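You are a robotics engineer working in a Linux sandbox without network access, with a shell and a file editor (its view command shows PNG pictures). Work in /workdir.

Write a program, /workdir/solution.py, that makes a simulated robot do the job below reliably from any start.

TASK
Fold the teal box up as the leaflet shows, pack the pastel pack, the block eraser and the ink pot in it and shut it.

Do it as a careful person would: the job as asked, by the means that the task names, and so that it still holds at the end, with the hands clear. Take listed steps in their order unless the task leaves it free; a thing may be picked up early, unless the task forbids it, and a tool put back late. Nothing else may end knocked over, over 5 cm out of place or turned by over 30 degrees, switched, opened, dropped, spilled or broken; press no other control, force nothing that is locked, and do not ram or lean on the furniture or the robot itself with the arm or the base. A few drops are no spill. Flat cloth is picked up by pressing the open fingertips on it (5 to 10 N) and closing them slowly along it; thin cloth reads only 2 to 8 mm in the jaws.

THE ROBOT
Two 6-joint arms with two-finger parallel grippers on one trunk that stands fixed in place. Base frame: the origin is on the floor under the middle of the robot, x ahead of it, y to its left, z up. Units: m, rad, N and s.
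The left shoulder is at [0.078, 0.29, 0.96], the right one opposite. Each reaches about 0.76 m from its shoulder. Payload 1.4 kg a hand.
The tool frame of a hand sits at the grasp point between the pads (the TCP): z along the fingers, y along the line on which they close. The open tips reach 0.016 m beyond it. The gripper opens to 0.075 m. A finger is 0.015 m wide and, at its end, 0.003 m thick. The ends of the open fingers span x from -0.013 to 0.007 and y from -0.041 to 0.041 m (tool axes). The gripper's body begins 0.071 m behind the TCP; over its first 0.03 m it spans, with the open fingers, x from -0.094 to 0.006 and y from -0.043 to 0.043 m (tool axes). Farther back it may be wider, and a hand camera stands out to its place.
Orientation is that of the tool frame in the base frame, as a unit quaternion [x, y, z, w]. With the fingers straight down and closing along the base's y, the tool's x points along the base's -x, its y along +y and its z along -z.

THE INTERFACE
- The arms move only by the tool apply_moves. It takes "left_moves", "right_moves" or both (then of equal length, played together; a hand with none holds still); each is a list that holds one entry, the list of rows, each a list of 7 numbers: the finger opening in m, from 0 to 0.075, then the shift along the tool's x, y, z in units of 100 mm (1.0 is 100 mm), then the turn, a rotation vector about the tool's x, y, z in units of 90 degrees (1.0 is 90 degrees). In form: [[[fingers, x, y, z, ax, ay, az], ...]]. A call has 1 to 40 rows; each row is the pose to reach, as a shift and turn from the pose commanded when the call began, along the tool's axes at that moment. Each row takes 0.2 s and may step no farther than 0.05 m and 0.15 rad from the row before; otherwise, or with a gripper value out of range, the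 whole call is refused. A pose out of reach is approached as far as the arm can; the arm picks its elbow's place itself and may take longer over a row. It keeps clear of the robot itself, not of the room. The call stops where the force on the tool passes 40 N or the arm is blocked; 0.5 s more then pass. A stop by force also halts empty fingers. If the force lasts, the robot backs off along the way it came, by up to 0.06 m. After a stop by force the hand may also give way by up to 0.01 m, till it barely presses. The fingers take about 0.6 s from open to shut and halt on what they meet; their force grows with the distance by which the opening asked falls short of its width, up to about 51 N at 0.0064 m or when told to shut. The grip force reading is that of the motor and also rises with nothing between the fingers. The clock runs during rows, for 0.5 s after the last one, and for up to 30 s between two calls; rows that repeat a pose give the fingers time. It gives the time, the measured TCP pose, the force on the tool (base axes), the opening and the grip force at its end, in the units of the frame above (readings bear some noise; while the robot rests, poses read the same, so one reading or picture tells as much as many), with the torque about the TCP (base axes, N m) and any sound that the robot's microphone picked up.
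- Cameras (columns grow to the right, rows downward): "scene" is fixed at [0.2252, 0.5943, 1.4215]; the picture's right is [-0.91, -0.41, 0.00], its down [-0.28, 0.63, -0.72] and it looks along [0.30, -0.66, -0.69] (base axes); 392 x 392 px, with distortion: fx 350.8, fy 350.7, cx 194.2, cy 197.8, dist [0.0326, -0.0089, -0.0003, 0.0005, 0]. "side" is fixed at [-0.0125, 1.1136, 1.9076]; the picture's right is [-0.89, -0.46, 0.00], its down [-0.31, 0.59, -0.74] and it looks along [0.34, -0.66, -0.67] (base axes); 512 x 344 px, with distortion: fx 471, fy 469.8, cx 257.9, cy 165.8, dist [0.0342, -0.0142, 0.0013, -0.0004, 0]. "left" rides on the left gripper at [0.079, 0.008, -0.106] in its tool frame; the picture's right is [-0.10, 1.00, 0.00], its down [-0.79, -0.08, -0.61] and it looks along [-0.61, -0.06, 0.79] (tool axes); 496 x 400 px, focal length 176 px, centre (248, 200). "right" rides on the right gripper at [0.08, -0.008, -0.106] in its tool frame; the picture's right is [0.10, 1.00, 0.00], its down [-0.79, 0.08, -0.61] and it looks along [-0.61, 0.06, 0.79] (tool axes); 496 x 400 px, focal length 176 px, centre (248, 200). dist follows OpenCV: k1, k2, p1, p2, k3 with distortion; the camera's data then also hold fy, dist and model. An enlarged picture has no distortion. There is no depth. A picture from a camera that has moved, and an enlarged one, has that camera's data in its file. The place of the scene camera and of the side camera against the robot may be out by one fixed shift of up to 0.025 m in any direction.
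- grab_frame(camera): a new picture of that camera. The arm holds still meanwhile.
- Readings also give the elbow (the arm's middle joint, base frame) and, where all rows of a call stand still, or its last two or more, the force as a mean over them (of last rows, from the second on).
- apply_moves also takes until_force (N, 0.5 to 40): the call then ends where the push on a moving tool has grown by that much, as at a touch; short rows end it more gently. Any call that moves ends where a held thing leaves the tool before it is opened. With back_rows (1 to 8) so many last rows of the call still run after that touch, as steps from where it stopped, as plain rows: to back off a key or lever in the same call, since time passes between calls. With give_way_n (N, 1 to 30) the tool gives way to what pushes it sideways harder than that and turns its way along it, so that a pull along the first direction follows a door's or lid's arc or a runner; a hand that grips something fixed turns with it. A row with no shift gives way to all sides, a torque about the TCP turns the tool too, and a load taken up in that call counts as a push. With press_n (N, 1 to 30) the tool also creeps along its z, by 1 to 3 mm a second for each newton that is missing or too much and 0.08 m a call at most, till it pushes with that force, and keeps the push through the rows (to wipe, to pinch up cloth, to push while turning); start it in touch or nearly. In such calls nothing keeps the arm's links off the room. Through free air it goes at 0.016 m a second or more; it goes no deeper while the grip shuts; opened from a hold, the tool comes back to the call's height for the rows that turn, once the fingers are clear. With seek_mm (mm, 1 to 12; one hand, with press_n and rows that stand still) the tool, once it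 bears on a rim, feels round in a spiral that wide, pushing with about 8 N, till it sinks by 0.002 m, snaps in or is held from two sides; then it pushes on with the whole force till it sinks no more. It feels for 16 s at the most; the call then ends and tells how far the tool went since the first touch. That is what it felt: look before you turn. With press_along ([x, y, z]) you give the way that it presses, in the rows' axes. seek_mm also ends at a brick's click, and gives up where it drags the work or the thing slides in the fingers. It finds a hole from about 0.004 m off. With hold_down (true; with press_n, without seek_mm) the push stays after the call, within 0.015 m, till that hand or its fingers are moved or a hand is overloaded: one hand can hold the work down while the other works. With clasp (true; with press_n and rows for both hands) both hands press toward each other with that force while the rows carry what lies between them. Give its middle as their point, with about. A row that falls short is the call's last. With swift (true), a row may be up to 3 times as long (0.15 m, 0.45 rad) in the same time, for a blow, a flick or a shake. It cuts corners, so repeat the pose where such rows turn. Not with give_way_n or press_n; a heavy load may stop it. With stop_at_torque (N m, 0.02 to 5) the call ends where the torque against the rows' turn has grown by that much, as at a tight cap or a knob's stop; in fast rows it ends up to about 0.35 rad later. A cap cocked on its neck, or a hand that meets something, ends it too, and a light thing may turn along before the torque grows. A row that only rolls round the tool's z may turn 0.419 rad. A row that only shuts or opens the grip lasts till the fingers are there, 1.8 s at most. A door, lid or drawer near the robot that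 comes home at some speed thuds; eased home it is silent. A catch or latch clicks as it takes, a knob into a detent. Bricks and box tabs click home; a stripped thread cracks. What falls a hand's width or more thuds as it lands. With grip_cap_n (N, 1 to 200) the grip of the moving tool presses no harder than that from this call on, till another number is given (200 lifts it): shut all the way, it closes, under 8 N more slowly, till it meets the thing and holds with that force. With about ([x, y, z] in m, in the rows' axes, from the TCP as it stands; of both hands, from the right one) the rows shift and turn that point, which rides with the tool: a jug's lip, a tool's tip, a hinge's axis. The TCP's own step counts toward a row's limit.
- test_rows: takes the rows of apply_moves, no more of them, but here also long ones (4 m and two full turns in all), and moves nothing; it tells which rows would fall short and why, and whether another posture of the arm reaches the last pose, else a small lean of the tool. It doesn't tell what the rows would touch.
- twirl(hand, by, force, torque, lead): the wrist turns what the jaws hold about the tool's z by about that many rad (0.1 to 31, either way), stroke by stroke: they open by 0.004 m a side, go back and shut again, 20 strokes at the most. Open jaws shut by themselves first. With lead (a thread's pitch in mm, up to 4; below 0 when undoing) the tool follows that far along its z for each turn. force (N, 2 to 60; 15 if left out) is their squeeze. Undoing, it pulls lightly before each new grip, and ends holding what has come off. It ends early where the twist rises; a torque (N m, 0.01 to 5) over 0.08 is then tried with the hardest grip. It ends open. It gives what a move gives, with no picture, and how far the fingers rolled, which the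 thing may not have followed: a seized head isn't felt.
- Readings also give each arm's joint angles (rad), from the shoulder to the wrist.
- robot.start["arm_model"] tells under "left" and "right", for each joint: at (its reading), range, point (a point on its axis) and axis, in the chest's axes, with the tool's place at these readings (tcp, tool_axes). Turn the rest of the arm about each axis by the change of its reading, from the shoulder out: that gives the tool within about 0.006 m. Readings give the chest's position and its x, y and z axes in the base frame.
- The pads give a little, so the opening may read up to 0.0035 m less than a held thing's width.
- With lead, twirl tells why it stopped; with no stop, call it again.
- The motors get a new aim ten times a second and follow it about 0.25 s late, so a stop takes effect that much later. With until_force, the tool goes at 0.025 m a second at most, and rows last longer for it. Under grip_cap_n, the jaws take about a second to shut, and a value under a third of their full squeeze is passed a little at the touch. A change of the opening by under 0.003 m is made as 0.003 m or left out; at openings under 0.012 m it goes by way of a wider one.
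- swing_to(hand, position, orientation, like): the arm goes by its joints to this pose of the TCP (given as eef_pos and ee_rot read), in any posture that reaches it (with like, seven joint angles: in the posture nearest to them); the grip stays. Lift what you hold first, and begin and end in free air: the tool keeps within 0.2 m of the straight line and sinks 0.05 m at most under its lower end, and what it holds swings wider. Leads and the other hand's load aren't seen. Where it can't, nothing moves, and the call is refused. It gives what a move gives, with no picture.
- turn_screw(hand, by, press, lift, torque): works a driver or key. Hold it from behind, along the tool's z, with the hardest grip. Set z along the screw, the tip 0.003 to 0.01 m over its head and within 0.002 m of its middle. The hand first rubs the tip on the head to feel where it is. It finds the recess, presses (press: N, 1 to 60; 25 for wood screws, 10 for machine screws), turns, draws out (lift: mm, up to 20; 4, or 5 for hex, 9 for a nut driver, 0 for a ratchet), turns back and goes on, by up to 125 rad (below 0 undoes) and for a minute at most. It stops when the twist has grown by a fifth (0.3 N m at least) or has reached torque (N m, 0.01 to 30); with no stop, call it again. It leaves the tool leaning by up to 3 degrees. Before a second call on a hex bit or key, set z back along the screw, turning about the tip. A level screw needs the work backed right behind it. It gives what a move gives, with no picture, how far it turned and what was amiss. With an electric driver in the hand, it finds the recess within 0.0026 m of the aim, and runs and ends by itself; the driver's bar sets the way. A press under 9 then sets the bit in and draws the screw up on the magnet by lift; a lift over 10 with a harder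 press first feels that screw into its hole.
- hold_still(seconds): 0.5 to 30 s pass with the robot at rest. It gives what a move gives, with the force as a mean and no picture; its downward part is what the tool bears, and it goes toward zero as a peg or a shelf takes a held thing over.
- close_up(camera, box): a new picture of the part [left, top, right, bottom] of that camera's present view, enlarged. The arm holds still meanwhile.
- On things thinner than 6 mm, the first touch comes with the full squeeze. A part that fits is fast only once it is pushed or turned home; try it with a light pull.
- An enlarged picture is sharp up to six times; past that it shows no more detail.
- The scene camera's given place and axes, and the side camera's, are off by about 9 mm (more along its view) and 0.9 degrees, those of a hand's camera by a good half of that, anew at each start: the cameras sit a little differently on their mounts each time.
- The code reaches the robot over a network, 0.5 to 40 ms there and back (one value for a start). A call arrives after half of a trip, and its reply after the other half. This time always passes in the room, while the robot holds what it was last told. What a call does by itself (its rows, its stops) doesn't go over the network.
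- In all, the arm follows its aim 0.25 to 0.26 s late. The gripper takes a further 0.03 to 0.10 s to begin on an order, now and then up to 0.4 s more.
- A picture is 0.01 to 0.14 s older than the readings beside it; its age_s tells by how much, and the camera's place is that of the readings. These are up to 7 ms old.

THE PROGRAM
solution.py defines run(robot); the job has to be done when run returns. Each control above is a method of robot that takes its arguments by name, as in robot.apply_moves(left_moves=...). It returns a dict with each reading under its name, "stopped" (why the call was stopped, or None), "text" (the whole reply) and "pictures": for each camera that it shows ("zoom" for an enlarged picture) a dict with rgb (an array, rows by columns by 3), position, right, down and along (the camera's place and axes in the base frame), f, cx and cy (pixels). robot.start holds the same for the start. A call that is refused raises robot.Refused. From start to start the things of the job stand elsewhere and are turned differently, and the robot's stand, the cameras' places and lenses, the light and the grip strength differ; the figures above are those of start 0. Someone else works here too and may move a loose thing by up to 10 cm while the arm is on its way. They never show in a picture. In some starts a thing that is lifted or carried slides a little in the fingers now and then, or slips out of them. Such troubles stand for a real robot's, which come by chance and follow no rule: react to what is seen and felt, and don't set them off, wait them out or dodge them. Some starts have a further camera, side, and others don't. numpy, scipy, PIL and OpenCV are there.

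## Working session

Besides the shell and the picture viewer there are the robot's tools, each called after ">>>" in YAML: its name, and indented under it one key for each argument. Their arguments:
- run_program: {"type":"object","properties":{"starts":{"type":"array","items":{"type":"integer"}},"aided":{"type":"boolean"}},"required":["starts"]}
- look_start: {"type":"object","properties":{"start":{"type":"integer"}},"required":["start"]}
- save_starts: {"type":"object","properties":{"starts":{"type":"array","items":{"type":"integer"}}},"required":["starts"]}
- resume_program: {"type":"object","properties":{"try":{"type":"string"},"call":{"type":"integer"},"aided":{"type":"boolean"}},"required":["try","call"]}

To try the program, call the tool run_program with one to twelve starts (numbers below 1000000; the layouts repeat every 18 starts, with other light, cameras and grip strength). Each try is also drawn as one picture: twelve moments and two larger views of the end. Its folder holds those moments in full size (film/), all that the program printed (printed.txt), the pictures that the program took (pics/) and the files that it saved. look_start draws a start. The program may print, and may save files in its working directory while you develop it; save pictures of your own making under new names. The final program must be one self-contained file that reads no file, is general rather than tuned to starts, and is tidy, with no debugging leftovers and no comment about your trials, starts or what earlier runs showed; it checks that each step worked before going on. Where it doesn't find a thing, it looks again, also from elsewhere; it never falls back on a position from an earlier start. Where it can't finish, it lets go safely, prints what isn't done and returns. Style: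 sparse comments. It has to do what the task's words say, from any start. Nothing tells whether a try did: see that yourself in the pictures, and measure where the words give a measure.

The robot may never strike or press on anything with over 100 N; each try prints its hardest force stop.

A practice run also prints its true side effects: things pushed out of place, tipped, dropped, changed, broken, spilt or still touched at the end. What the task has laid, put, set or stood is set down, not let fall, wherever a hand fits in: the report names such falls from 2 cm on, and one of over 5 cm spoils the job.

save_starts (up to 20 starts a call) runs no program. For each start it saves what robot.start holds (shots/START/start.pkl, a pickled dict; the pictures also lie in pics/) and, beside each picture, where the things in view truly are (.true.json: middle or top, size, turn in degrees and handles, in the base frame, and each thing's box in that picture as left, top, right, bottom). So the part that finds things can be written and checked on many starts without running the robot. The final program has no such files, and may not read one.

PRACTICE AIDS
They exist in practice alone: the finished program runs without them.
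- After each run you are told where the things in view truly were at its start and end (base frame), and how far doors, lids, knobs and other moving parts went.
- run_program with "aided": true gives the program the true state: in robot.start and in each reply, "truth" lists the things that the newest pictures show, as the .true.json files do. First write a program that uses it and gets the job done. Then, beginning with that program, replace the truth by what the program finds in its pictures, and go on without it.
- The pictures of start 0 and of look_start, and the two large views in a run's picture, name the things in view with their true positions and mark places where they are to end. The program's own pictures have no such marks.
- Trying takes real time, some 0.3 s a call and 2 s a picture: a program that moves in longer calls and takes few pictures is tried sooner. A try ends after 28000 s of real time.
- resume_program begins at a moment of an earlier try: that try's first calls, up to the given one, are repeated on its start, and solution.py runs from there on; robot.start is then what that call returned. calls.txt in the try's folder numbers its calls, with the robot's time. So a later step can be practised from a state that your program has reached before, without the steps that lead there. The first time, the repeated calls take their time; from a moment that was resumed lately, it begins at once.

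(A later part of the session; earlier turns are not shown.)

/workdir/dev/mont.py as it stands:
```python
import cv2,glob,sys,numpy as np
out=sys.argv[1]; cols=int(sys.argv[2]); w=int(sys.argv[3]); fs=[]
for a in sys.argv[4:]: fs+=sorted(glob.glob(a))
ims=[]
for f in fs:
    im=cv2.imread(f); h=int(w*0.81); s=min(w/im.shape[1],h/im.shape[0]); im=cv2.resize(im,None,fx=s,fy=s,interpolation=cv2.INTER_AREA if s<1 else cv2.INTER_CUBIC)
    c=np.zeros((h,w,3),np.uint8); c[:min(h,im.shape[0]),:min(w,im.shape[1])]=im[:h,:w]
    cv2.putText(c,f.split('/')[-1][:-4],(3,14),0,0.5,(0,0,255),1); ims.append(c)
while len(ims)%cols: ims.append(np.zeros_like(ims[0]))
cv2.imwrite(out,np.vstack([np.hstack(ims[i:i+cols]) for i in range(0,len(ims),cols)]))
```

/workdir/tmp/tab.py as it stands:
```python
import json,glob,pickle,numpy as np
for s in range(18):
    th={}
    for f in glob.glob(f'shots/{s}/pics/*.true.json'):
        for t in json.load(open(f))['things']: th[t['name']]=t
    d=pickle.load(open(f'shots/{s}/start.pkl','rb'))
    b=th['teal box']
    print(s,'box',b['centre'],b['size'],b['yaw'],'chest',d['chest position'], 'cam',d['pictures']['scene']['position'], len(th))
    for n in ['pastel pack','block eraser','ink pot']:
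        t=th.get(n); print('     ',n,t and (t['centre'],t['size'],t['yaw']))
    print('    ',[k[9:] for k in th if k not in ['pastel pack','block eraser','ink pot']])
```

```bash
cd /workdir && ls && cat dev/lib3.py
```

```text
dev
pics
runs
shots
solution.py
start0
tmp
import numpy as np, pickle, builtins
def print(*a):
    with open("log.txt","a") as f: builtins.print(*a,file=f)
from scipy.spatial.transform import Rotation as Rot
np.set_printoptions(precision=3,suppress=True,linewidth=200)
DOWN=np.array([[-1,0,0],[0,1,0],[0,0,-1.]])
def rot(a,t):
    K=np.array([[0,-a[2],a[1]],[a[2],0,-a[0]],[-a[1],a[0],0]]); return np.eye(3)+np.sin(t)*K+(1-np.cos(t))*K@K
def Rx(d): return rot([1,0,0],np.radians(d))
def Ry(d): return rot([0,1,0],np.radians(d))
def Rz(d): return rot([0,0,1],np.radians(d))
def cs(d): return np.cos(np.radians(d)),np.sin(np.radians(d))
JI=[0,1,3,4,5,6]
KP=np.array([80,80,80,10,10,10.])
FR=np.array([0.005,0.018,0.016,0.020,0.022,0.022])
BIAS=np.array([0,0.003,0,0,0,0])
def slerp(A,B,t): return A@Rot.from_rotvec(Rot.from_matrix(A.T@B).as_rotvec()*t).as_matrix()
def ang(A,B): return np.linalg.norm(Rot.from_matrix(A.T@B).as_rotvec())
class Kin:
    def __init__(s,m,CH):
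        k=JI
        s.at=np.array(m['at'])[k]; s.rng=np.array(m['range'])[k]; s.pt=np.array(m['point'])[k]+CH; s.ax=np.array(m['axis'])[k]
        s.ax/=np.linalg.norm(s.ax,axis=1)[:,None]
        s.tcp=np.array(m['tcp'])+CH; s.R0=Rot.from_matrix(np.array(m['tool_axes']).T).as_matrix()
    def fk(s,q):
        R=np.eye(3);t=np.zeros(3);P=[];A=[]
        for i in range(6):
            P.append(R@s.pt[i]+t);A.append(R@s.ax[i])
            Ri=rot(s.ax[i],q[i]-s.at[i]); t=t+R@(s.pt[i]-Ri@s.pt[i]); R=R@Ri
        return R@s.tcp+t,R@s.R0,np.array(P),np.array(A)
    def ik(s,p,R,q=None,it=40,margin=0.04):
        q=s.at.copy() if q is None else q.copy()
        for _ in range(it):
            x,Q,P,A=s.fk(q)
            e=np.r_[p-x,0.2*Rot.from_matrix(R@Q.T).as_rotvec()]
            if np.linalg.norm(e)<2e-5: break
            J=np.vstack([np.cross(A,x-P).T,0.2*A.T])
            dq=J.T@np.linalg.solve(J@J.T+1e-4*np.eye(6),e)
            q=np.clip(q+dq*min(1,0.4/abs(dq).max()),s.rng[:,0]+margin,s.rng[:,1]-margin)
        return q,np.linalg.norm(e)
class Arm:
    def __init__(s,name,start):
        s.name=name
        s.K=Kin(start['arm_model'][name],np.array(start['chest position']))
        s.read(start)
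        s.cp=s.mp.copy(); s.cR=s.mR.copy(); s.g=s.op
        s.finger=0; s.R=s.mR.copy(); s.p=s.at(); s.f=np.zeros(3); s.m=np.zeros(3); s.shut=False; s.sg=np.zeros(6); s.qd=s.q.copy()
    def read(s,r):
        s.mp=np.array(r[s.name+'_eef_pos']); s.mR=Rot.from_quat(r[s.name+'_ee_rot']).as_matrix(); s.q=np.array(r[s.name+'_joint angles'])[JI]
        s.F=np.array(r[s.name+'_force']); s.op=r[s.name+'_opening']; s.ff=r[s.name+'_finger_force']
    def tip(s,g): return np.array([0,s.finger*g/2,0.016])
    def use(s,finger):
        a=s.tip(s.g); s.finger=finger; s.p=s.p+s.R@(s.tip(s.g)-a)
    def at(s): return s.mp+s.mR@s.tip(s.op)
    def count(s,w,step):
        return int(max(w.get('n',1),np.ceil(np.linalg.norm(w.get('p',s.p)-s.p)/w.get('step',step)),np.ceil(ang(w.get('R',s.R),s.R)/0.13),
                       np.ceil(np.linalg.norm(w.get('f',s.f)-s.f)/4),np.ceil(abs(w.get('g',s.g)-s.g)/0.026)))
    def expand(s,w,n):
        out=[]
        p=np.array(w.get('p',s.p),float); R=w.get('R',s.R); g=w.get('g',s.g); f=np.array(w.get('f',s.f),float); m=np.array(w.get('m',s.m),float); s.shut=w.get('shut',s.shut)
        for i in range(1,n+1):
            t=i/n; pi=s.p+(p-s.p)*t; Ri=slerp(s.R,R,t); fi=s.f+(f-s.f)*t; gi=s.g+(g-s.g)*t
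            q,e=s.K.ik(pi-Ri@s.tip(gi),Ri,s.qd)
            if e>2e-3: print('UNREACHABLE',s.name,pi,e,q); raise SystemExit
            s.sg=np.clip(s.sg+(q-s.qd)/0.004,-1,1); s.qd=q
            x,Q,P,A=s.K.fk(q)
            qc=q+s.sg*FR-BIAS+(np.cross(A,pi-P)@fi+A@(s.m+(m-s.m)*t))/KP
            x,Q,_,_=s.K.fk(np.clip(qc,s.K.rng[:,0]+0.02,s.K.rng[:,1]-0.02))
            out.append((x,Q,0 if s.shut else gi))
        s.p,s.R,s.g,s.f,s.m=p,R,g,f,m
        return out
    def rows(s,poses):
        rows=[[float(np.clip(g,0,0.075))]+list(s.cR.T@(x-s.cp)*10)+list(Rot.from_matrix(s.cR.T@Q).as_rotvec()/(np.pi/2)) for x,Q,g in poses]
        s.cp,s.cR=poses[-1][:2]
        return [rows]
    def path(s,way,step=0.035,tag='',**k): return play({s:way},step,tag,**k)
    def state(s):
        return '%s e%s F%s op%.1f'%(s.name[0],np.round(Rz(-G.yaw)@(s.at()-s.p)*1e3).astype(int),np.round(Rz(-G.yaw)@s.F).astype(int),s.op*1e3)
    def go(s,p=None,R=None,g=None,f=None,step=0.035,n=1,**k):
        w={a:b for a,b in dict(p=p,R=R,g=g,f=f,n=n).items() if b is not None}
        return s.path([w],step,**k)
    def az(s,p):
        d=p-s.K.pt[0]; return np.degrees(np.arctan2(d[1],d[0]))
    def lean(s,pts,R,axis=None,extra=2):
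        pts=np.atleast_2d(pts)
        if axis is None: c,n=cs(s.az(pts[0])); axis=np.array([n,-c,0])
        for t in range(0,70,3):
            Q=rot(axis,np.radians(t))@R
            if all(s.K.ik(p-Q@s.tip(s.g),Q,margin=0.1)[1]<1e-3 for p in pts): return Q
        print('NO LEAN'); return R
def play(ways,step=0.035,tag='',**k):
    arms=list(ways); raw={a:[] for a in arms}
    for i in range(max(map(len,ways.values()))):
        ws={a:(ways[a][i] if i<len(ways[a]) else {}) for a in arms}
        n=max(a.count(ws[a],step) for a in arms)
        for a in arms: raw[a]+=a.expand(ws[a],n)
    poses={a:[] for a in arms}; last={a:(a.cp,a.cR) for a in arms}
    for i in range(len(raw[arms[0]])):
        n=int(max(max(1,np.ceil(np.linalg.norm(raw[a][i][0]-last[a][0])/0.049),np.ceil(ang(last[a][1],raw[a][i][1])/0.147)) for a in arms))
        for a in arms:
            (cp,cR),(x,Q,g)=last[a],raw[a][i]
            poses[a]+=[(cp+(x-cp)*j/n,slerp(cR,Q,j/n),g) for j in range(1,n+1)]; last[a]=(x,Q)
    for i in range(0,len(poses[arms[0]]),40):
        r=call('apply_moves',**{a.name+'_moves':a.rows(poses[a][i:i+40]) for a in arms},**k)
        if 'out of reach' in r['text']: raise SystemExit
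        if r['stopped']:
            for a in arms: a.cp,a.cR=a.mp.copy(),a.mR.copy()
            break
    print(G.n,tag,' '.join(a.state() for a in arms),'|',truth(r))
    return r
class G: n=0; ang={}; yaw=0; things={}
SHORT={'left side':'LS','right side':'RS','left front ear':'LFE','right front ear':'RFE','left back ear':'LBE','right back ear':'RBE','front wall':'FW','wall top':'WT','inner wall':'IW','back wall':'BW','lid':'LID','lid flap':'FL','left lid wing':'LW','right lid wing':'RW'}
def truth(r):
    out=[]
    for t in r.get('truth',[]):
        n=t['name']; G.things[n]=t
        if n=='teal box':
            c=np.array([t['centre'][0],t['centre'][1],0.74])
            if not hasattr(G,'c') or np.abs(c-G.c).max()>0.0005 or t['yaw']+90!=G.yaw or t['tilt']: out.insert(0,'box %s %s t%s'%(t['centre'],t['yaw'],t['tilt']))
            G.c=c; G.yaw=t['yaw']+90
        elif n[9:] in SHORT:
            k=SHORT[n[9:]]
            if abs(t['now']-G.ang.get(k,0))>1: out.append('%s %.0f'%(k,t['now'])); G.ang[k]=t['now']
    return ' '.join(out)
def B(u,v,w): return G.c+Rz(G.yaw)@np.array([u,v,w])
def V(u,v,w): return Rz(G.yaw)@np.array([u,v,w],float)
KNOWN=('t:','left_','right_','chest','left joints','right joints','truth')
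def call(name,**k):
    r=getattr(G.robot,name)(**k); G.n+=1
    if 'left_eef_pos' in r:
        G.L.read(r); G.R.read(r)
    for l in r['text'].split('\n'):
        if name in('apply_moves','hold_still') and not l.startswith(KNOWN+('stops so',)): print('   >>',l[:200])
    return r
def pic(cam,box=None):
    r=call('grab_frame',camera=cam) if box is None else call('close_up',camera=cam,box=box)
    print(G.n,'pic',cam,truth(r)); return r
def wait(t):
    r=call('hold_still',seconds=t); print(G.n,'wait',truth(r))
def mark(tag):
    d={k:v for k,v in vars(G).items() if k[0]!='_' and k not in('robot','L','R')}
    d['arms']=[{k:v for k,v in vars(a).items() if k!='K'} for a in (G.L,G.R)]
    pickle.dump(d,open('state_%s.pkl'%tag,'wb')); print('MARK',tag,G.n,{k:round(v) for k,v in G.ang.items()})
def begin(robot,state=None):
    G.robot=robot
    G.L=Arm('left',robot.start); G.R=Arm('right',robot.start)
    if state:
        for k,v in pickle.load(open('/workdir/runs/'+state,'rb')).items(): setattr(G,k,v)
        vars(G.L).update(G.arms[0]); vars(G.R).update(G.arms[1])
    truth(robot.start)
    return G.L,G.R

UP=np.array([0,0,1.])
Z=np.zeros(3)

def safe(a): return dict(p=a.p+max(0,0.82-a.p[2])*UP,f=Z,m=Z)
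def run(robot):
    try: main(robot)
    except SystemExit: print('ABORT')

def fits(a,poses,margin=0.1):
    q=None
    for p,R in poses:
        q,e=a.K.ik(p-0.016*R[:,2],R,q,margin=margin)
        if e>1e-3: return False
    return True
def choose(poses,hands=None,pitches=range(0,50,5)):
    for t in pitches:
        for a in hands or (G.L,G.R):
            if fits(a,poses(t)): return a,t
    print('NO FIT'); raise SystemExit
def facing(R):
    return R if R[0,0]<0.2 else R@Rz(180)
def park(a):
    s=1 if a is G.L else -1
    return [safe(a),dict(p=np.array([0.3,s*0.33,0.92]),R=DOWN,step=0.048)]
```

```bash
cd /workdir && cat dev/p2.py && cat dev/prim.py && cat dev/e14.py && cat dev/show.sh && ls runs && ls dev
```

```text
def side(s,P=18,N=26):
    n=V(0,s,0); Lw=0.044; ax=np.cross(n,UP)
    H=B(0,s*0.1015,0.003)
    ori=lambda t,phi: rot(ax,np.radians(phi))@Rz(G.yaw)@Ry(-t)@DOWN
    a,t=choose(lambda t:[(H+0.02*n+0.06*UP,ori(t,-3)),(H+0.02*n,ori(t,-3)),(H,ori(t,45)),(H+0.05*UP,ori(t,30))])
    print('SIDE',s,a.name,t)
    R=ori(t,-2.5)
    a.use(-1 if R[:,1]@n>0 else 1)
    F1=H-0.018*n
    for k in range(3):
        a.path([safe(a),dict(p=F1+0.06*UP,R=R,g=0.075),dict(p=F1+0.002*UP,step=0.02),dict(f=-(N+4)*UP,m=-5*0.075*ax)],tag='down')
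        a.path([dict(g=0.062,shut=True,n=6)],tag='close',grip_cap_n=P)
        g=a.op; d=g-Lw; ok=False
        if g>0.047:
            a.p=a.at(); R0=a.mR.copy(); a.R=R0.copy(); a.g=g; H=a.p+d*n
            way=[]
            for th in [3,6,9,12,15,18,22,26,30,35,40]:
                c,sn=cs(th); phi=np.arctan2(Lw*sn,d+Lw*c)
                way.append(dict(R=rot(ax,phi)@R0,g=np.hypot(Lw*sn,d+Lw*c),f=-N*UP,m=0.1*max(0,1-th/20)*ax))
            a.path(way,tag='lift d=%.0f'%(d*1e3))
            ok=a.op>0.040
        a.path([dict(g=0.075,shut=False,n=2),dict(f=Z,m=Z),dict(p=a.p+0.012*UP)],tag='off')
        if ok: break
    d=0.025; F1=H-d*n
    a.path([dict(p=F1+0.012*UP,R=R),dict(p=F1+0.002*UP),dict(f=-15*UP)],tag='down2')
    a.path([dict(g=0.066,shut=True,n=5)],tag='close2',grip_cap_n=8)
    d=a.op-0.041; H=a.at()+d*n; F1=H-d*n; a.g=a.op
    way=[]
    for phi in np.arange(5,41,5):
        c,sn=cs(phi); x=min(0.98,(0.014+d*sn)/Lw)
        way.append(dict(p=F1,R=rot(ax,np.radians(phi))@R,g=Lw*np.sqrt(1-x*x)+d*c))
    a.path(way,tag='turn')
    a.path([dict(p=H-0.004*n+0.001*UP,g=0.003,f=-4*UP,n=5),dict(R=ori(t,45),n=2)],tag='pinch',grip_cap_n=15)
    wait(4)
    a.path([dict(R=ori(t,10),f=-2*UP),dict(g=0.05,shut=False,p=H-0.025*n+0.008*UP,f=Z,n=2),dict(p=H-0.025*n+0.07*UP)],tag='off')
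    return a
UP=np.array([0,0,1.])
def hold(a,p,F=22,tilt=20,yaw=None,side=np.zeros(3)):
    a.use(0)
    az=a.az(p)
    R=a.lean([p,p+0.09*UP],Rz(az)@Ry(-tilt)@Rz(0 if yaw is None else yaw-az)@DOWN)
    a.path([dict(p=a.p+max(0,0.83-a.p[2])*UP,f=[0,0,0]),dict(p=p+0.09*UP,R=R,g=0),dict(p=p+0.006*UP,step=0.025),dict(f=-F*UP+side)],tag='hold')
def unhold(a,p=None):
    a.path([dict(f=[0,0,0]),dict(p=a.p+0.09*UP)]+([dict(p=p)] if p is not None else []),tag='unhold')
def edge_lift(a,H,n,L,R,F=10,top=45,g=0.06,depth=0):
    a.use(1 if R[:,1]@n>0 else -1)
    E=H+n*L
    a.path([dict(p=a.p+max(0,0.81-a.p[2])*UP,f=[0,0,0]),dict(p=E+0.009*n+0.05*UP,R=R,g=g),dict(p=E+0.007*n+(0.002-depth)*UP,step=0.015),dict(f=-2*UP),dict(p=E+(0.002-depth)*UP,f=-F*n-1.0*UP,n=4)],tag='touch')
    way=[]
    for t in np.r_[np.arange(0,16,2),np.arange(16,top+1,4)]:
        c,s=cs(t); way.append(dict(p=H+L*(c*n+s*UP)+(0.002-depth)*UP,f=-F*(c*n+s*UP)+2*(c*UP-s*n)))
    a.path(way,tag='lift')
    ok=np.linalg.norm(a.at()-H)>L-0.008
    a.path([dict(f=[0,0,0]),dict(p=E+0.012*n+0.03*UP)],tag='let go')
    return ok
def overfold(a,H,n,L,R,top,F=3,wait_s=4):
    a.use(0)
    def at(t,r,off):
        c,s=cs(t); return dict(p=H+0.0015*UP+r*(c*n+s*UP)+off*(s*n-c*UP),f=F*(c*UP-s*n))
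    way=[dict(p=H+(L+0.012)*n+0.02*UP,R=R,g=0),dict(p=H+(L+0.006)*n+0.005*UP,step=0.015)]
    way+=[at(t,L-0.004-0.008*min(1,(t-20)/50),0.005) for t in np.arange(20,top+1,(top-20)/12)]
    a.path(way,tag='over')
    wait(wait_s)
    a.path([dict(f=[0,0,0]),dict(p=H+0.07*UP,step=0.02)],tag='off')
def side(s):
    a,h=(G.L,G.R) if s>0 else (G.R,G.L)
    hold(h,B(-0.01,-s*0.05,0),side=V(0,s*3,0))
    for k in range(3):
        H,n=B(0,s*0.1015,0),V(0,s,0)
        if edge_lift(a,H,n,0.044,Rz(G.yaw)@Rx(-s*8)@DOWN): break
    overfold(a,B(0,s*0.1015,0),n,0.044,Rz(G.yaw)@Rx(-s*20)@DOWN,135)
def ear(s,e):
    a=G.L if s>0 else G.R
    a.use(-s)
    R=a.lean([B(e*0.06,s*0.06,0.08),B(e*0.11,s*0.06,0.03)],Rz(G.yaw)@DOWN,axis=V(0,-1,0))
    w=0.028
    P=lambda du,v,z=w: B(e*(0.06+du),s*v,z)
    o=0.008*(-e)
    a.path([dict(p=a.p+max(0,0.81-a.p[2])*UP),dict(p=P(0.036+o,0.125,0.065),R=R,g=0.075),dict(p=P(0.036+o,0.125),step=0.02),
       dict(p=P(0.036+o,0.10),step=0.012),dict(p=P(0.028+o,0.08),step=0.012),dict(p=P(0.005+o,0.07),step=0.012),dict(p=P(-0.022+o,0.072),step=0.012)],tag='sweep')
    pic(a.name)
    a.path([dict(p=P(-0.025+o,0.103),g=0.005,n=6),dict(g=0,n=3)],tag='pinch',grip_cap_n=10)
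    wait(3)
    pic(a.name)
    a.path([dict(p=P(-0.025+o,0.085),g=0.04,n=3),dict(p=P(-0.025+o,0.085,0.07),step=0.02)],tag='off')
def main(robot):
    L,R=begin(robot)
    R.path(park(R))
    side(1); side(-1); mark('sides')
#!/bin/bash
for d in /workdir/runs/$1_start*; do echo "== $d"; cat $d/log.txt; done
002_start2
003_start0
004_start0
005_start0
006_start0
007_start0
008_start0
009_start0
010_start0
011_start0
012_start0
013_start11
014_start0
014_start15
014_start17
014_start5
015_start0
015_start15
015_start17
015_start7
016_start7
017_start11
017_start16
017_start4
017_start7
017_start8
017_start9
018_start0
018_start13
018_start15
018_start17
019_start0
019_start13
019_start15
019_start17
020_start0
020_start13
020_start15
020_start17
e1.py
e10.py
e11.py
e12.py
e13.py
e14.py
e2.py
e3.py
e4.py
e5.py
e6.py
e7.py
e8.py
e9.py
lib0.py
lib1.py
lib2.py
lib3.py
mont.py
p2.py
prim.py
show.sh
```

View /workdir/start0/pics/000_scene.png

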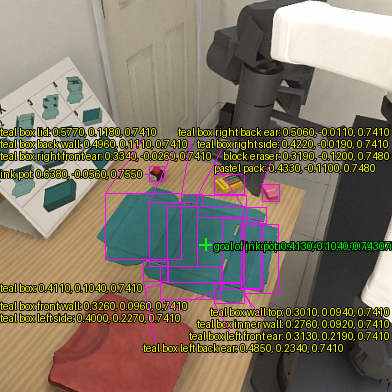

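```bash
cd /workdir && ls pics runs/010_start0 runs/010_start0/* | head -80; ls tmp; cat runs/010_start0/printed.txt | head -60; cat shots/0/pics/000_scene.true.json | head -c 5000
```

```text
runs/010_start0/calls.txt
runs/010_start0/film.png
runs/010_start0/printed.txt
runs/010_start0/solution.py

pics:

runs/010_start0:
calls.txt
film
film.png
pics
printed.txt
solution.py

runs/010_start0/film:
00_0s.png
01_9s.png
02_15s.png
03_28s.png
04_35s.png
05_42s.png
06_50s.png
07_58s.png
08_63s.png
09_77s.png
10_97s.png
11_97s.png

runs/010_start0/pics:
000_left.json
000_left.png
000_right.json
000_right.png
000_scene.json
000_scene.png
000_side.json
000_side.png
004_zoom.json
004_zoom.png
009_zoom.json
009_zoom.png
014_zoom.json
014_zoom.png
019_zoom.json
019_zoom.png
029_left.json
029_left.png
048_left.json
048_left.png
a.png
all_left.png
all_right.png
all_scene.png
all_side.png
b.png
kin.py
prof.py
tab.py
top.py
r  e [-8.3 -1.9 -3.4] eq [  6.  -1.  14.   8. -13. -11.] F [-0.5  0.2 23.4] op 0.0 39.6 
== 20 12
l  e [-2.8 -5.1  0. ] eq [ -3.  -2.  10.  -6. -31.   7.] F [-2.6 12.4  2.6] op 0.075 0.0 
   T  box [0.411, 0.104, 0.741] -85.0 t0
l  e [  1.3 -41.9  -1. ] eq [  42.   22.   -0.  -48. -143.   38.] F [ 0.   1.  -2.1] op 0.075 0.1 
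   T  box [0.412, 0.099, 0.741] -85.0 t0
l  e [-4.3 -4.   0.5] eq [ -5.  -1.   7.   7. -27.   1.] F [ 1.4  0.1 -2.1] op 0.075 0.0 
   T  box [0.412, 0.099, 0.741] -85.0 t0
== 15 12
l  e [-2.8 -8.7 -0.8] eq [  9.  -5.  16. -16. -27.  17.] F [-1.4 11.7  4.2] op 0.075 0.7 
   T  box [0.412, 0.099, 0.741] -85.0 t0
l  e [ -2.9   0.5 -14.4] eq [ -1.  34.  13. -33.  -1.  -0.] F [-0.8  8.8 -2.6] op 0.075 0.3 
   T  box [0.412, 0.099, 0.741] -85.0 t0 | LS 20
l  e [-6.7  0.6 -2. ] eq [-1.  2. 11.  9.  0. -1.] F [ 1.7 -0.7 -1.2] op 0.075 0.0 
   T  box [0.412, 0.099, 0.741] -85.0 t0 | LS 3
== 25 12
l  e [ -4.  -10.9   0.7] eq [  6.  -2.  13.  -8. -50.   8.] F [-0.3 11.7  1.5] op 0.075 0.2 
   T  box [0.412, 0.099, 0.741] -85.0 t0 | LS 3
l  e [ -3.7  -3.3 -10.2] eq [ -0.  29.   9. -20. -21.  -0.] F [ 0.3  8.7 -2. ] op 0.075 0.2 
   T  box [0.412, 0.098, 0.741] -85.0 t0 | LS 28
l  e [0.6 0.6 1.4] eq [-5. -5.  1. -0. -6.  3.] F [ 0.  -1.3 -1.4] op 0.075 0.0 
   T  box [0.412, 0.098, 0.741] -85.0 t0 | LS 10
l  e [-1.3 -2.8  0.8] eq [  0.  -4.   9.  -7. -13.  15.] F [-0.2  4.2  1.3] op 0.075 0.1 
   T  box [0.412, 0.098, 0.741] -85.0 t0 | LS 11
l  e [-2.5  5.7 -7. ] eq [-10.  15.   7.  -8.  12.  -7.] F [ 0.5  1.6 -2.9] op 0.075 0.1 
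   T held 45 box [0.412, 0.098, 0.741] -85.0 t0 | LS 28
l  e [-1.9  0.9 -0.1] eq [  2.  -5.   6.   4.   6. -10.] F [-0.1 -0.5  1. ] op 0.075 0.1 
   T free box [0.412, 0.098, 0.741] -85.0 t0 | LS 12
   T  box [0.412, 0.098, 0.741] -85.0 t0 | LS 12
l  e [-4.  15.  -9.8] eq [-18.  16.   2.   6.  50.  -8.] F [-1.2  3.2 -2.9] op 0.075 0.4 
   T held 70 box [0.412, 0.098, 0.741] -85.0 t0 | LS 33
l  e [-1.2  1.8 -1.1] eq [-2. -5. 11. -7.  8. -8.] F [-0.5  0.1  0.6] op 0.075 0.0 
   T free box [0.412, 0.098, 0.741] -85.0 t0 | LS 14
   T  box [0.412, 0.098, 0.741] -85.0 t0 | LS 14
l  e [-4.5 20.4 -7.7] eq [-23.   7.   2.  20.  72.  -3.] F [ 0.4  4.9 -2.4] op 0.075 0.5 
   T held 90 box [0.412, 0.098, 0.741] -85.0 t0 | LS 42
l  e [-0.7 -0.5 -1.1] eq [  5.  -5.  11. -10.   4.  -8.] F [ 0.4 -0.8  1.2] op 0.075 0.1 
   T free box [0.412, 0.098, 0.741] -85.0 t0 | LS 18
   T  box [0.412, 0.098, 0.741] -85.0 t0 | LS 18
l  e [-5.6 21.2 -8.5] eq [-20.   6.   3.  26.  83.  -2.] F [-1.   4.9 -1.9] op 0.075 0.3 
   T held 110 box [0.412, 0.098, 0.741] -85.0 t0 | LS 53
l  e [-0.1 -0.2  0.1] eq [  2. -10.  13. -10.   2.  -6.] F [-0.6 -0.7  0.3] op 0.075 0.1 
   T free box [0.412, 0.098, 0.741] -85.0 t0 | LS 24
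   T  box [0.412, 0.098, 0.741] -85.0 t0 | LS 24
l  e [-5.6 23.8 -5.3] eq [-23.  -2.   5.  38.  87.  -6.] F [-1.8  5.8  1.7] op 0.075 0.5 
   T held 130 box [0.412, 0.098, 0.741] -85.0 t0 | LS 61
l  e [-1.3  0.4 -1. ] eq [ -3.  -5.  13. -10.  -5. -10.] F [ 0.5 -0.9  1.6] op 0.075 0.1 
   T free box [0.412, 0.098, 0.741] -85.0 t0 | LS 29
   T  box [0.412, 0.098, 0.741] -85.0 t0 | LS 29
l  e [-3.6 26.7 -5.3] eq [-29.  -4.   4.  36.  92.  -6.] F [-1.4  6.4  1.3] op 0.075 0.3 
   T held 150 box [0.412, 0.098, 0.741] -85.0 t0 | LS 61
l  e [-1.  -0.  -0.3] eq [ 0. -5.  9. -7. -3. -4.] F [ 0.1 -0.3  0.9] op 0.075 0.1 
   T free box [0.412, 0.098, 0.741] -85.0 t0 | LS 31
   T  box [0.412, 0.098, 0.741] -85.0 t0 | LS 31
   T  box [0.412, 0.098, 0.741] -85.0 t0 | LS 31
{"time_s": 0.0, "things": [{"name": "teal box", "centre": [0.411, 0.104, 0.741], "size": [0.203, 0.128, 0.003], "yaw": -85.0, "tilt": 0, "foot_top_z": [0.74, 0.743], "box": [167, 206, 243, 282]}, {"name": "pastel pack", "centre": [0.433, -0.11, 0.748], "size": [0.045, 0.075, 0.017], "yaw": -36.0, "tilt": 0, "foot_top_z": [0.74, 0.757], "box": [214, 174, 244, 194]}, {"name": "teal box inside", "top": [0.413, 0.104, 0.743], "size": [0.176, 0.091], "yaw": -85.0}, {"name": "block eraser", "centre": [0.319, -0.12, 0.748], "size": [0.028, 0.05, 0.016], "yaw": 38.0, "tilt": 0, "foot_top_z": [0.74, 0.756], "box": [262, 184, 279, 201]}, {"name": "ink pot", "centre": [0.638, -0.056, 0.755], "size": [0.034, 0.034, 0.031], "yaw": 167.0, "tilt": 0, "foot_top_z": [0.74, 0.771], "box": [149, 166, 164, 181]}, {"name": "teal box wall top", "centre": [0.301, 0.094, 0.741], "moves": "turns", "axis": [-0.09, 1.0, 0.0], "pivot": [0.304, 0.095, 0.741], "now": -0.0, "shut_open": [90.0, 0.0], "box": [241, 223, 262, 288]}, {"name": "teal box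 front wall", "centre": [0.326, 0.096, 0.741], "moves": "turns", "axis": [-0.09, 1.0, 0.0], "pivot": [0.347, 0.098, 0.741], "now": -0.0, "shut_open": [90.0, 0.0], "box": [222, 218, 260, 289]}, {"name": "teal box inner wall", "centre": [0.276, 0.092, 0.741], "handles": [[0.263, 0.091, 0.741]], "moves": "turns", "axis": [-0.09, 1.0, 0.0], "pivot": [0.298, 0.094, 0.741], "now": 0.0, "shut_open": [90.0, 0.0], "box": [244, 224, 278, 293]}, {"name": "teal box left front ear", "centre": [0.313, 0.219, 0.741], "handles": [[0.293, 0.208, 0.741]], "moves": "turns", "axis": [-0.09, 1.0, 0.0], "pivot": [0.34, 0.222, 0.741], "now": -0.0, "shut_open": [90.0, 0.0], "box": [214, 283, 244, 303]}, {"name": "teal box right front ear", "centre": [0.334, -0.026, 0.741], "handles": [[0.313, -0.024, 0.741]], "moves": "turns", "axis": [-0.09, 1.0, 0.0], "pivot": [0.361, -0.025, 0.741], "now": -0.0, "shut_open": [90.0, 0.0], "box": [243, 207, 266, 223]}, {"name": "teal box left side", "centre": [0.4, 0.227, 0.741], "moves": "turns", "axis": [1.0, 0.09, 0.0], "pivot": [0.402, 0.205, 0.741], "now": 0.0, "shut_open": [90.0, 0.0], "box": [160, 266, 220, 299]}, {"name": "teal box right side", "centre": [0.422, -0.019, 0.741], "moves": "turns", "axis": [-1.0, -0.09, 0.0], "pivot": [0.42, 0.003, 0.741], "now": 0.0, "shut_open": [90.0, 0.0], "box": [197, 195, 246, 217]}, {"name": "teal box back wall", "centre": [0.496, 0.111, 0.741], "moves": "turns", "axis": [0.09, -1.0, 0.0], "pivot": [0.475, 0.11, 0.741], "now": -0.0, "shut_open": [90.0, 0.0], "box": [149, 202, 197, 266]}, {"name": "teal box left back ear", "centre": [0.485, 0.234, 0.741], "handles": [[0.504, 0.227, 0.741]], "moves": "turns", "axis": [0.09, -1.0, 0.0], "pivot": [0.461, 0.232, 0.741], "now": 0.0, "shut_open": [90.0, 0.0], "box": [143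, 261, 168, 281]}, {"name": "teal box right back ear", "centre": [0.506, -0.011, 0.741], "handles": [[0.524, -0.005, 0.741]], "moves": "turns", "axis": [0.09, -1.0, 0.0], "pivot": [0.482, -0.014, 0.741], "now": 0.0, "shut_open": [90.0, 0.0], "box": [181, 194, 202, 206]}, {"name": "teal box lid", "centre": [0.577, 0.118, 0.741], "moves": "turns", "axis": [0.09, -1.0, 0.0], "pivot": [0.518, 0.113, 0.741], "now": -0.0, "shut_open": [90.0, 0.0], "box": [105, 193, 181, 259]}]}
```

```bash
cd /workdir && ls runs/002_start2/pics; python tmp/tab.py 2>/dev/null | head -40; cat runs/020_start0/log.txt
```

```text
000_left.json
000_left.png
000_right.json
000_right.png
000_scene.json
000_scene.png
000_side.json
000_side.png
001_zoom.json
001_zoom.png
002_zoom.json
002_zoom.png
003_zoom.json
003_zoom.png
004_zoom.json
004_zoom.png
005_zoom.json
005_zoom.png
006_zoom.json
006_zoom.png
0 box [0.411, 0.104, 0.741] [0.203, 0.128, 0.003] -85.0 chest [-0.0001, 0.0, 0.9602] cam [0.2252 0.5943 1.4215] 16
      pastel pack ([0.433, -0.11, 0.748], [0.045, 0.075, 0.017], -36.0)
      block eraser ([0.319, -0.12, 0.748], [0.028, 0.05, 0.016], 38.0)
      ink pot ([0.638, -0.056, 0.755], [0.034, 0.034, 0.031], 167.0)
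     ['', 'inside', 'wall top', 'front wall', 'inner wall', 'left front ear', 'right front ear', 'left side', 'right side', 'back wall', 'left back ear', 'right back ear', 'lid']
1 box [0.458, 0.07, 0.741] [0.203, 0.128, 0.003] -98.0 chest [-0.0002, 0.0002, 0.96] cam [-0.0609  0.9165  2.0074] 16
      pastel pack ([0.592, -0.158, 0.748], [0.045, 0.075, 0.017], 8.0)
      block eraser ([0.444, -0.137, 0.748], [0.028, 0.05, 0.016], -69.0)
      ink pot ([0.689, -0.136, 0.755], [0.034, 0.034, 0.031], -34.0)
     ['', 'inside', 'inner wall', 'wall top', 'front wall', 'left front ear', 'right front ear', 'right side', 'left side', 'right back ear', 'back wall', 'left back ear', 'right lid wing']
2 box [0.408, 0.099, 0.741] [0.203, 0.128, 0.003] -61.0 chest [0.0001, 0.0001, 0.9599] cam [ 0.1556 -1.2796  1.754 ] 16
      pastel pack ([0.295, -0.119, 0.748], [0.045, 0.075, 0.017], -59.0)
      block eraser ([0.523, -0.106, 0.748], [0.028, 0.05, 0.016], -145.0)
      ink pot ([0.588, -0.108, 0.755], [0.034, 0.034, 0.031], -59.0)
     ['', 'inside', 'left front ear', 'front wall', 'left side', 'wall top', 'inner wall', 'left back ear', 'back wall', 'right front ear', 'right side', 'left lid wing', 'lid']
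3 box [0.388, 0.128, 0.741] [0.203, 0.128, 0.003] -123.0 chest [-0.0001, 0.0, 0.9599] cam [-0.1721  0.7452  1.5984] 16
      pastel pack ([0.601, -0.08, 0.75], [0.045, 0.075, 0.017], 126.0)
      block eraser ([0.405, -0.102, 0.748], [0.028, 0.05, 0.016], 88.0)
      ink pot ([0.501, -0.127, 0.755], [0.034, 0.034, 0.031], 72.0)
     ['', 'inside', 'right front ear', 'right side', 'front wall', 'wall top', 'inner wall', 'right back ear', 'right lid wing', 'back wall', 'left front ear', 'left side', 'lid']
4 box [0.5, 0.12, 0.741] [0.203, 0.128, 0.003] -74.0 chest [-0.0, 0.0, 0.9601] cam [0.2014 0.8041 1.7639] 16
      pastel pack ([0.429, -0.11, 0.748], [0.045, 0.075, 0.017], -114.0)
      block eraser ([0.705, -0.044, 0.748], [0.028, 0.05, 0.016], -92.0)
      ink pot ([0.622, -0.057, 0.755], [0.034, 0.034, 0.031], -64.0)
     ['', 'inside', 'right front ear', 'inner wall', 'left front ear', 'wall top', 'front wall', 'right side', 'left side', 'right back ear', 'left back ear', 'back wall', 'd t-shirt']
5 box [0.379, 0.108, 0.741] [0.203, 0.128, 0.003] -84.0 chest [-0.0, -0.0001, 0.9599] cam [0.1462 1.0067 1.6264] 16
      pastel pack ([0.395, -0.077, 0.748], [0.045, 0.075, 0.017], 130.0)
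      block eraser ([0.549, -0.085, 0.748], [0.028, 0.05, 0.016], 147.0)
      ink pot ([0.652, -0.001, 0.755], [0.034, 0.034, 0.031], 108.0)
     ['', 'inside', 'left side', 'left front ear', 'front wall', 'left back ear', 'wall top', 'back wall', 'inner wall', 'left lid wing', 'right side', 'lid', 'right front ear']
6 box [0.417, 0.035, 0.741] [0.203, 0.128, 0.003] -59.0 chest [-0.0002, -0.0, 0.9599] cam [0.376  0.6056 1.4499] 16
      pastel pack ([0.273, -0.193, 0.748], [0.045, 0.075, 0.017], 177.0)
      block eraser ([0.384, -0.196, 0.748], [0.028, 0.05, 0.016], 89.0)
      ink pot ([0.57, -0.221, 0.755], [0.034, 0.034, 0.031], 40.0)
     ['', 'inside', 'left front ear', 'left side', 'front wall', 'wall top', 'inner wall', 'left back ear', 'right front ear', 'back wall', 'right side', 'd t-shirt', 'left lid wing']
7 box [0.362, 0.113, 0.741] [0.203, 0.128, 0.003] -115.0 chest [0.0, 0.0, 0.9598] cam [0.2603 0.6169 1.4648] 16
      pastel pack ([0.26, -0.142, 0.748], [0.045, 0.075, 0.017], 105.0)
      block eraser ([0.543, -0.131, 0.748], [0.028, 0.05, 0.016], 146.0)
      ink pot ([0.404, -0.105, 0.755], [0.034, 0.034, 0.031], 149.0)
     ['', 'inside', 'front wall', 'wall top', 'inner wall', 'right front ear', 'right side', 'back wall', 'left front ear', 'left side', 'right back ear', 'left back ear', 'lid']
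1  r e[-1 -2 -2] F[0 1 1] op75.0 | 
SIDE 1 left 0
2 down l e[-11   7  -7] F[-2 -1 32] op74.8 | 
3 close l e[-8  8 -5] F[-2  4 30] op61.0 | box [0.411, 0.108, 0.741] -85.0 t0
4 lift d=17 l e[ 4 12  7] F[ 0  1 27] op46.5 | LS 37
5 off l e[-1 12 -1] F[-1  0 -2] op74.5 | box [0.411, 0.107, 0.742] -85.0 t0 LS 16
6 down2 l e[-4  6  0] F[-2  0 22] op74.2 | 
7 close2 l e[-4  7  0] F[-2  4 17] op61.6 | box [0.411, 0.11, 0.741] -85.0 t0
8 turn l e[4 7 7] F[-1  2 16] op45.1 | box [0.411, 0.108, 0.741] -85.0 t0 LS 68
9 pinch l e[ 6 -3  9] F[-1  2 10] op37.0 | box [0.413, 0.1, 0.741] -85.0 t0 LS 65
10 wait 
11 off l e[ 8 -2  4] F[0 0 0] op49.8 | box [0.412, 0.099, 0.742] -84.0 t0 LS 34
SIDE -1 left 5
12 down l e[-14  -2  -5] F[-2  8 31] op73.9 | 
   >> stopped in row 2 (left hand): the force on the tool passed its limit at 40 N (the readings are from after the stop); the commanded pose is now the measured one
13 close l e[ -9 -10   1] F[1 0 6] op67.2 | 
14 lift d=23 l e[-3 -3 -7] F[ 0  2 24] op12.6 | box [0.413, 0.096, 0.742] -84.0 t0
15 off l e[ -8  -1 -10] F[ 0 -1  0] op75.0 | box [0.413, 0.098, 0.742] -85.0 t0
16 down l e[-10   7  -5] F[-5  8 34] op75.0 | 
17 close l e[-7  7 -2] F[-2  0 31] op55.2 | box [0.413, 0.097, 0.741] -85.0 t0
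18 lift d=11 l e[ 0 -5 -7] F[-1 -3 21] op45.1 | RS 39
19 off l e[-3 -3 -5] F[ 2  0 -1] op74.8 | box [0.413, 0.099, 0.742] -85.0 t0 RS 14
20 down2 l e[ 1 -9  0] F[-2  1 20] op74.8 | 
21 close2 l e[  3 -10   0] F[ 1 -2 17] op58.5 | box [0.413, 0.098, 0.741] -85.0 t0
22 turn l e[ 0 -5 -7] F[ 0 -4  8] op39.5 | box [0.414, 0.112, 0.742] -87.0 t0 RS 45
23 pinch l e[3 0 0] F[ 0 -1  8] op30.2 | RS 55
24 wait box [0.413, 0.113, 0.742] -87.0 t0 RS 19
25 off l e[ 5 -2 -1] F[0 0 1] op49.8 | box [0.415, 0.102, 0.742] -84.0 t0
MARK sides 25 {'LS': 34, 'RS': 19}
```

```bash
cd /workdir && python dev/mont.py tmp/a.png 3 520 runs/002_start2/pics/00[1-6]_zoom.png
```

```text
(no output)
```

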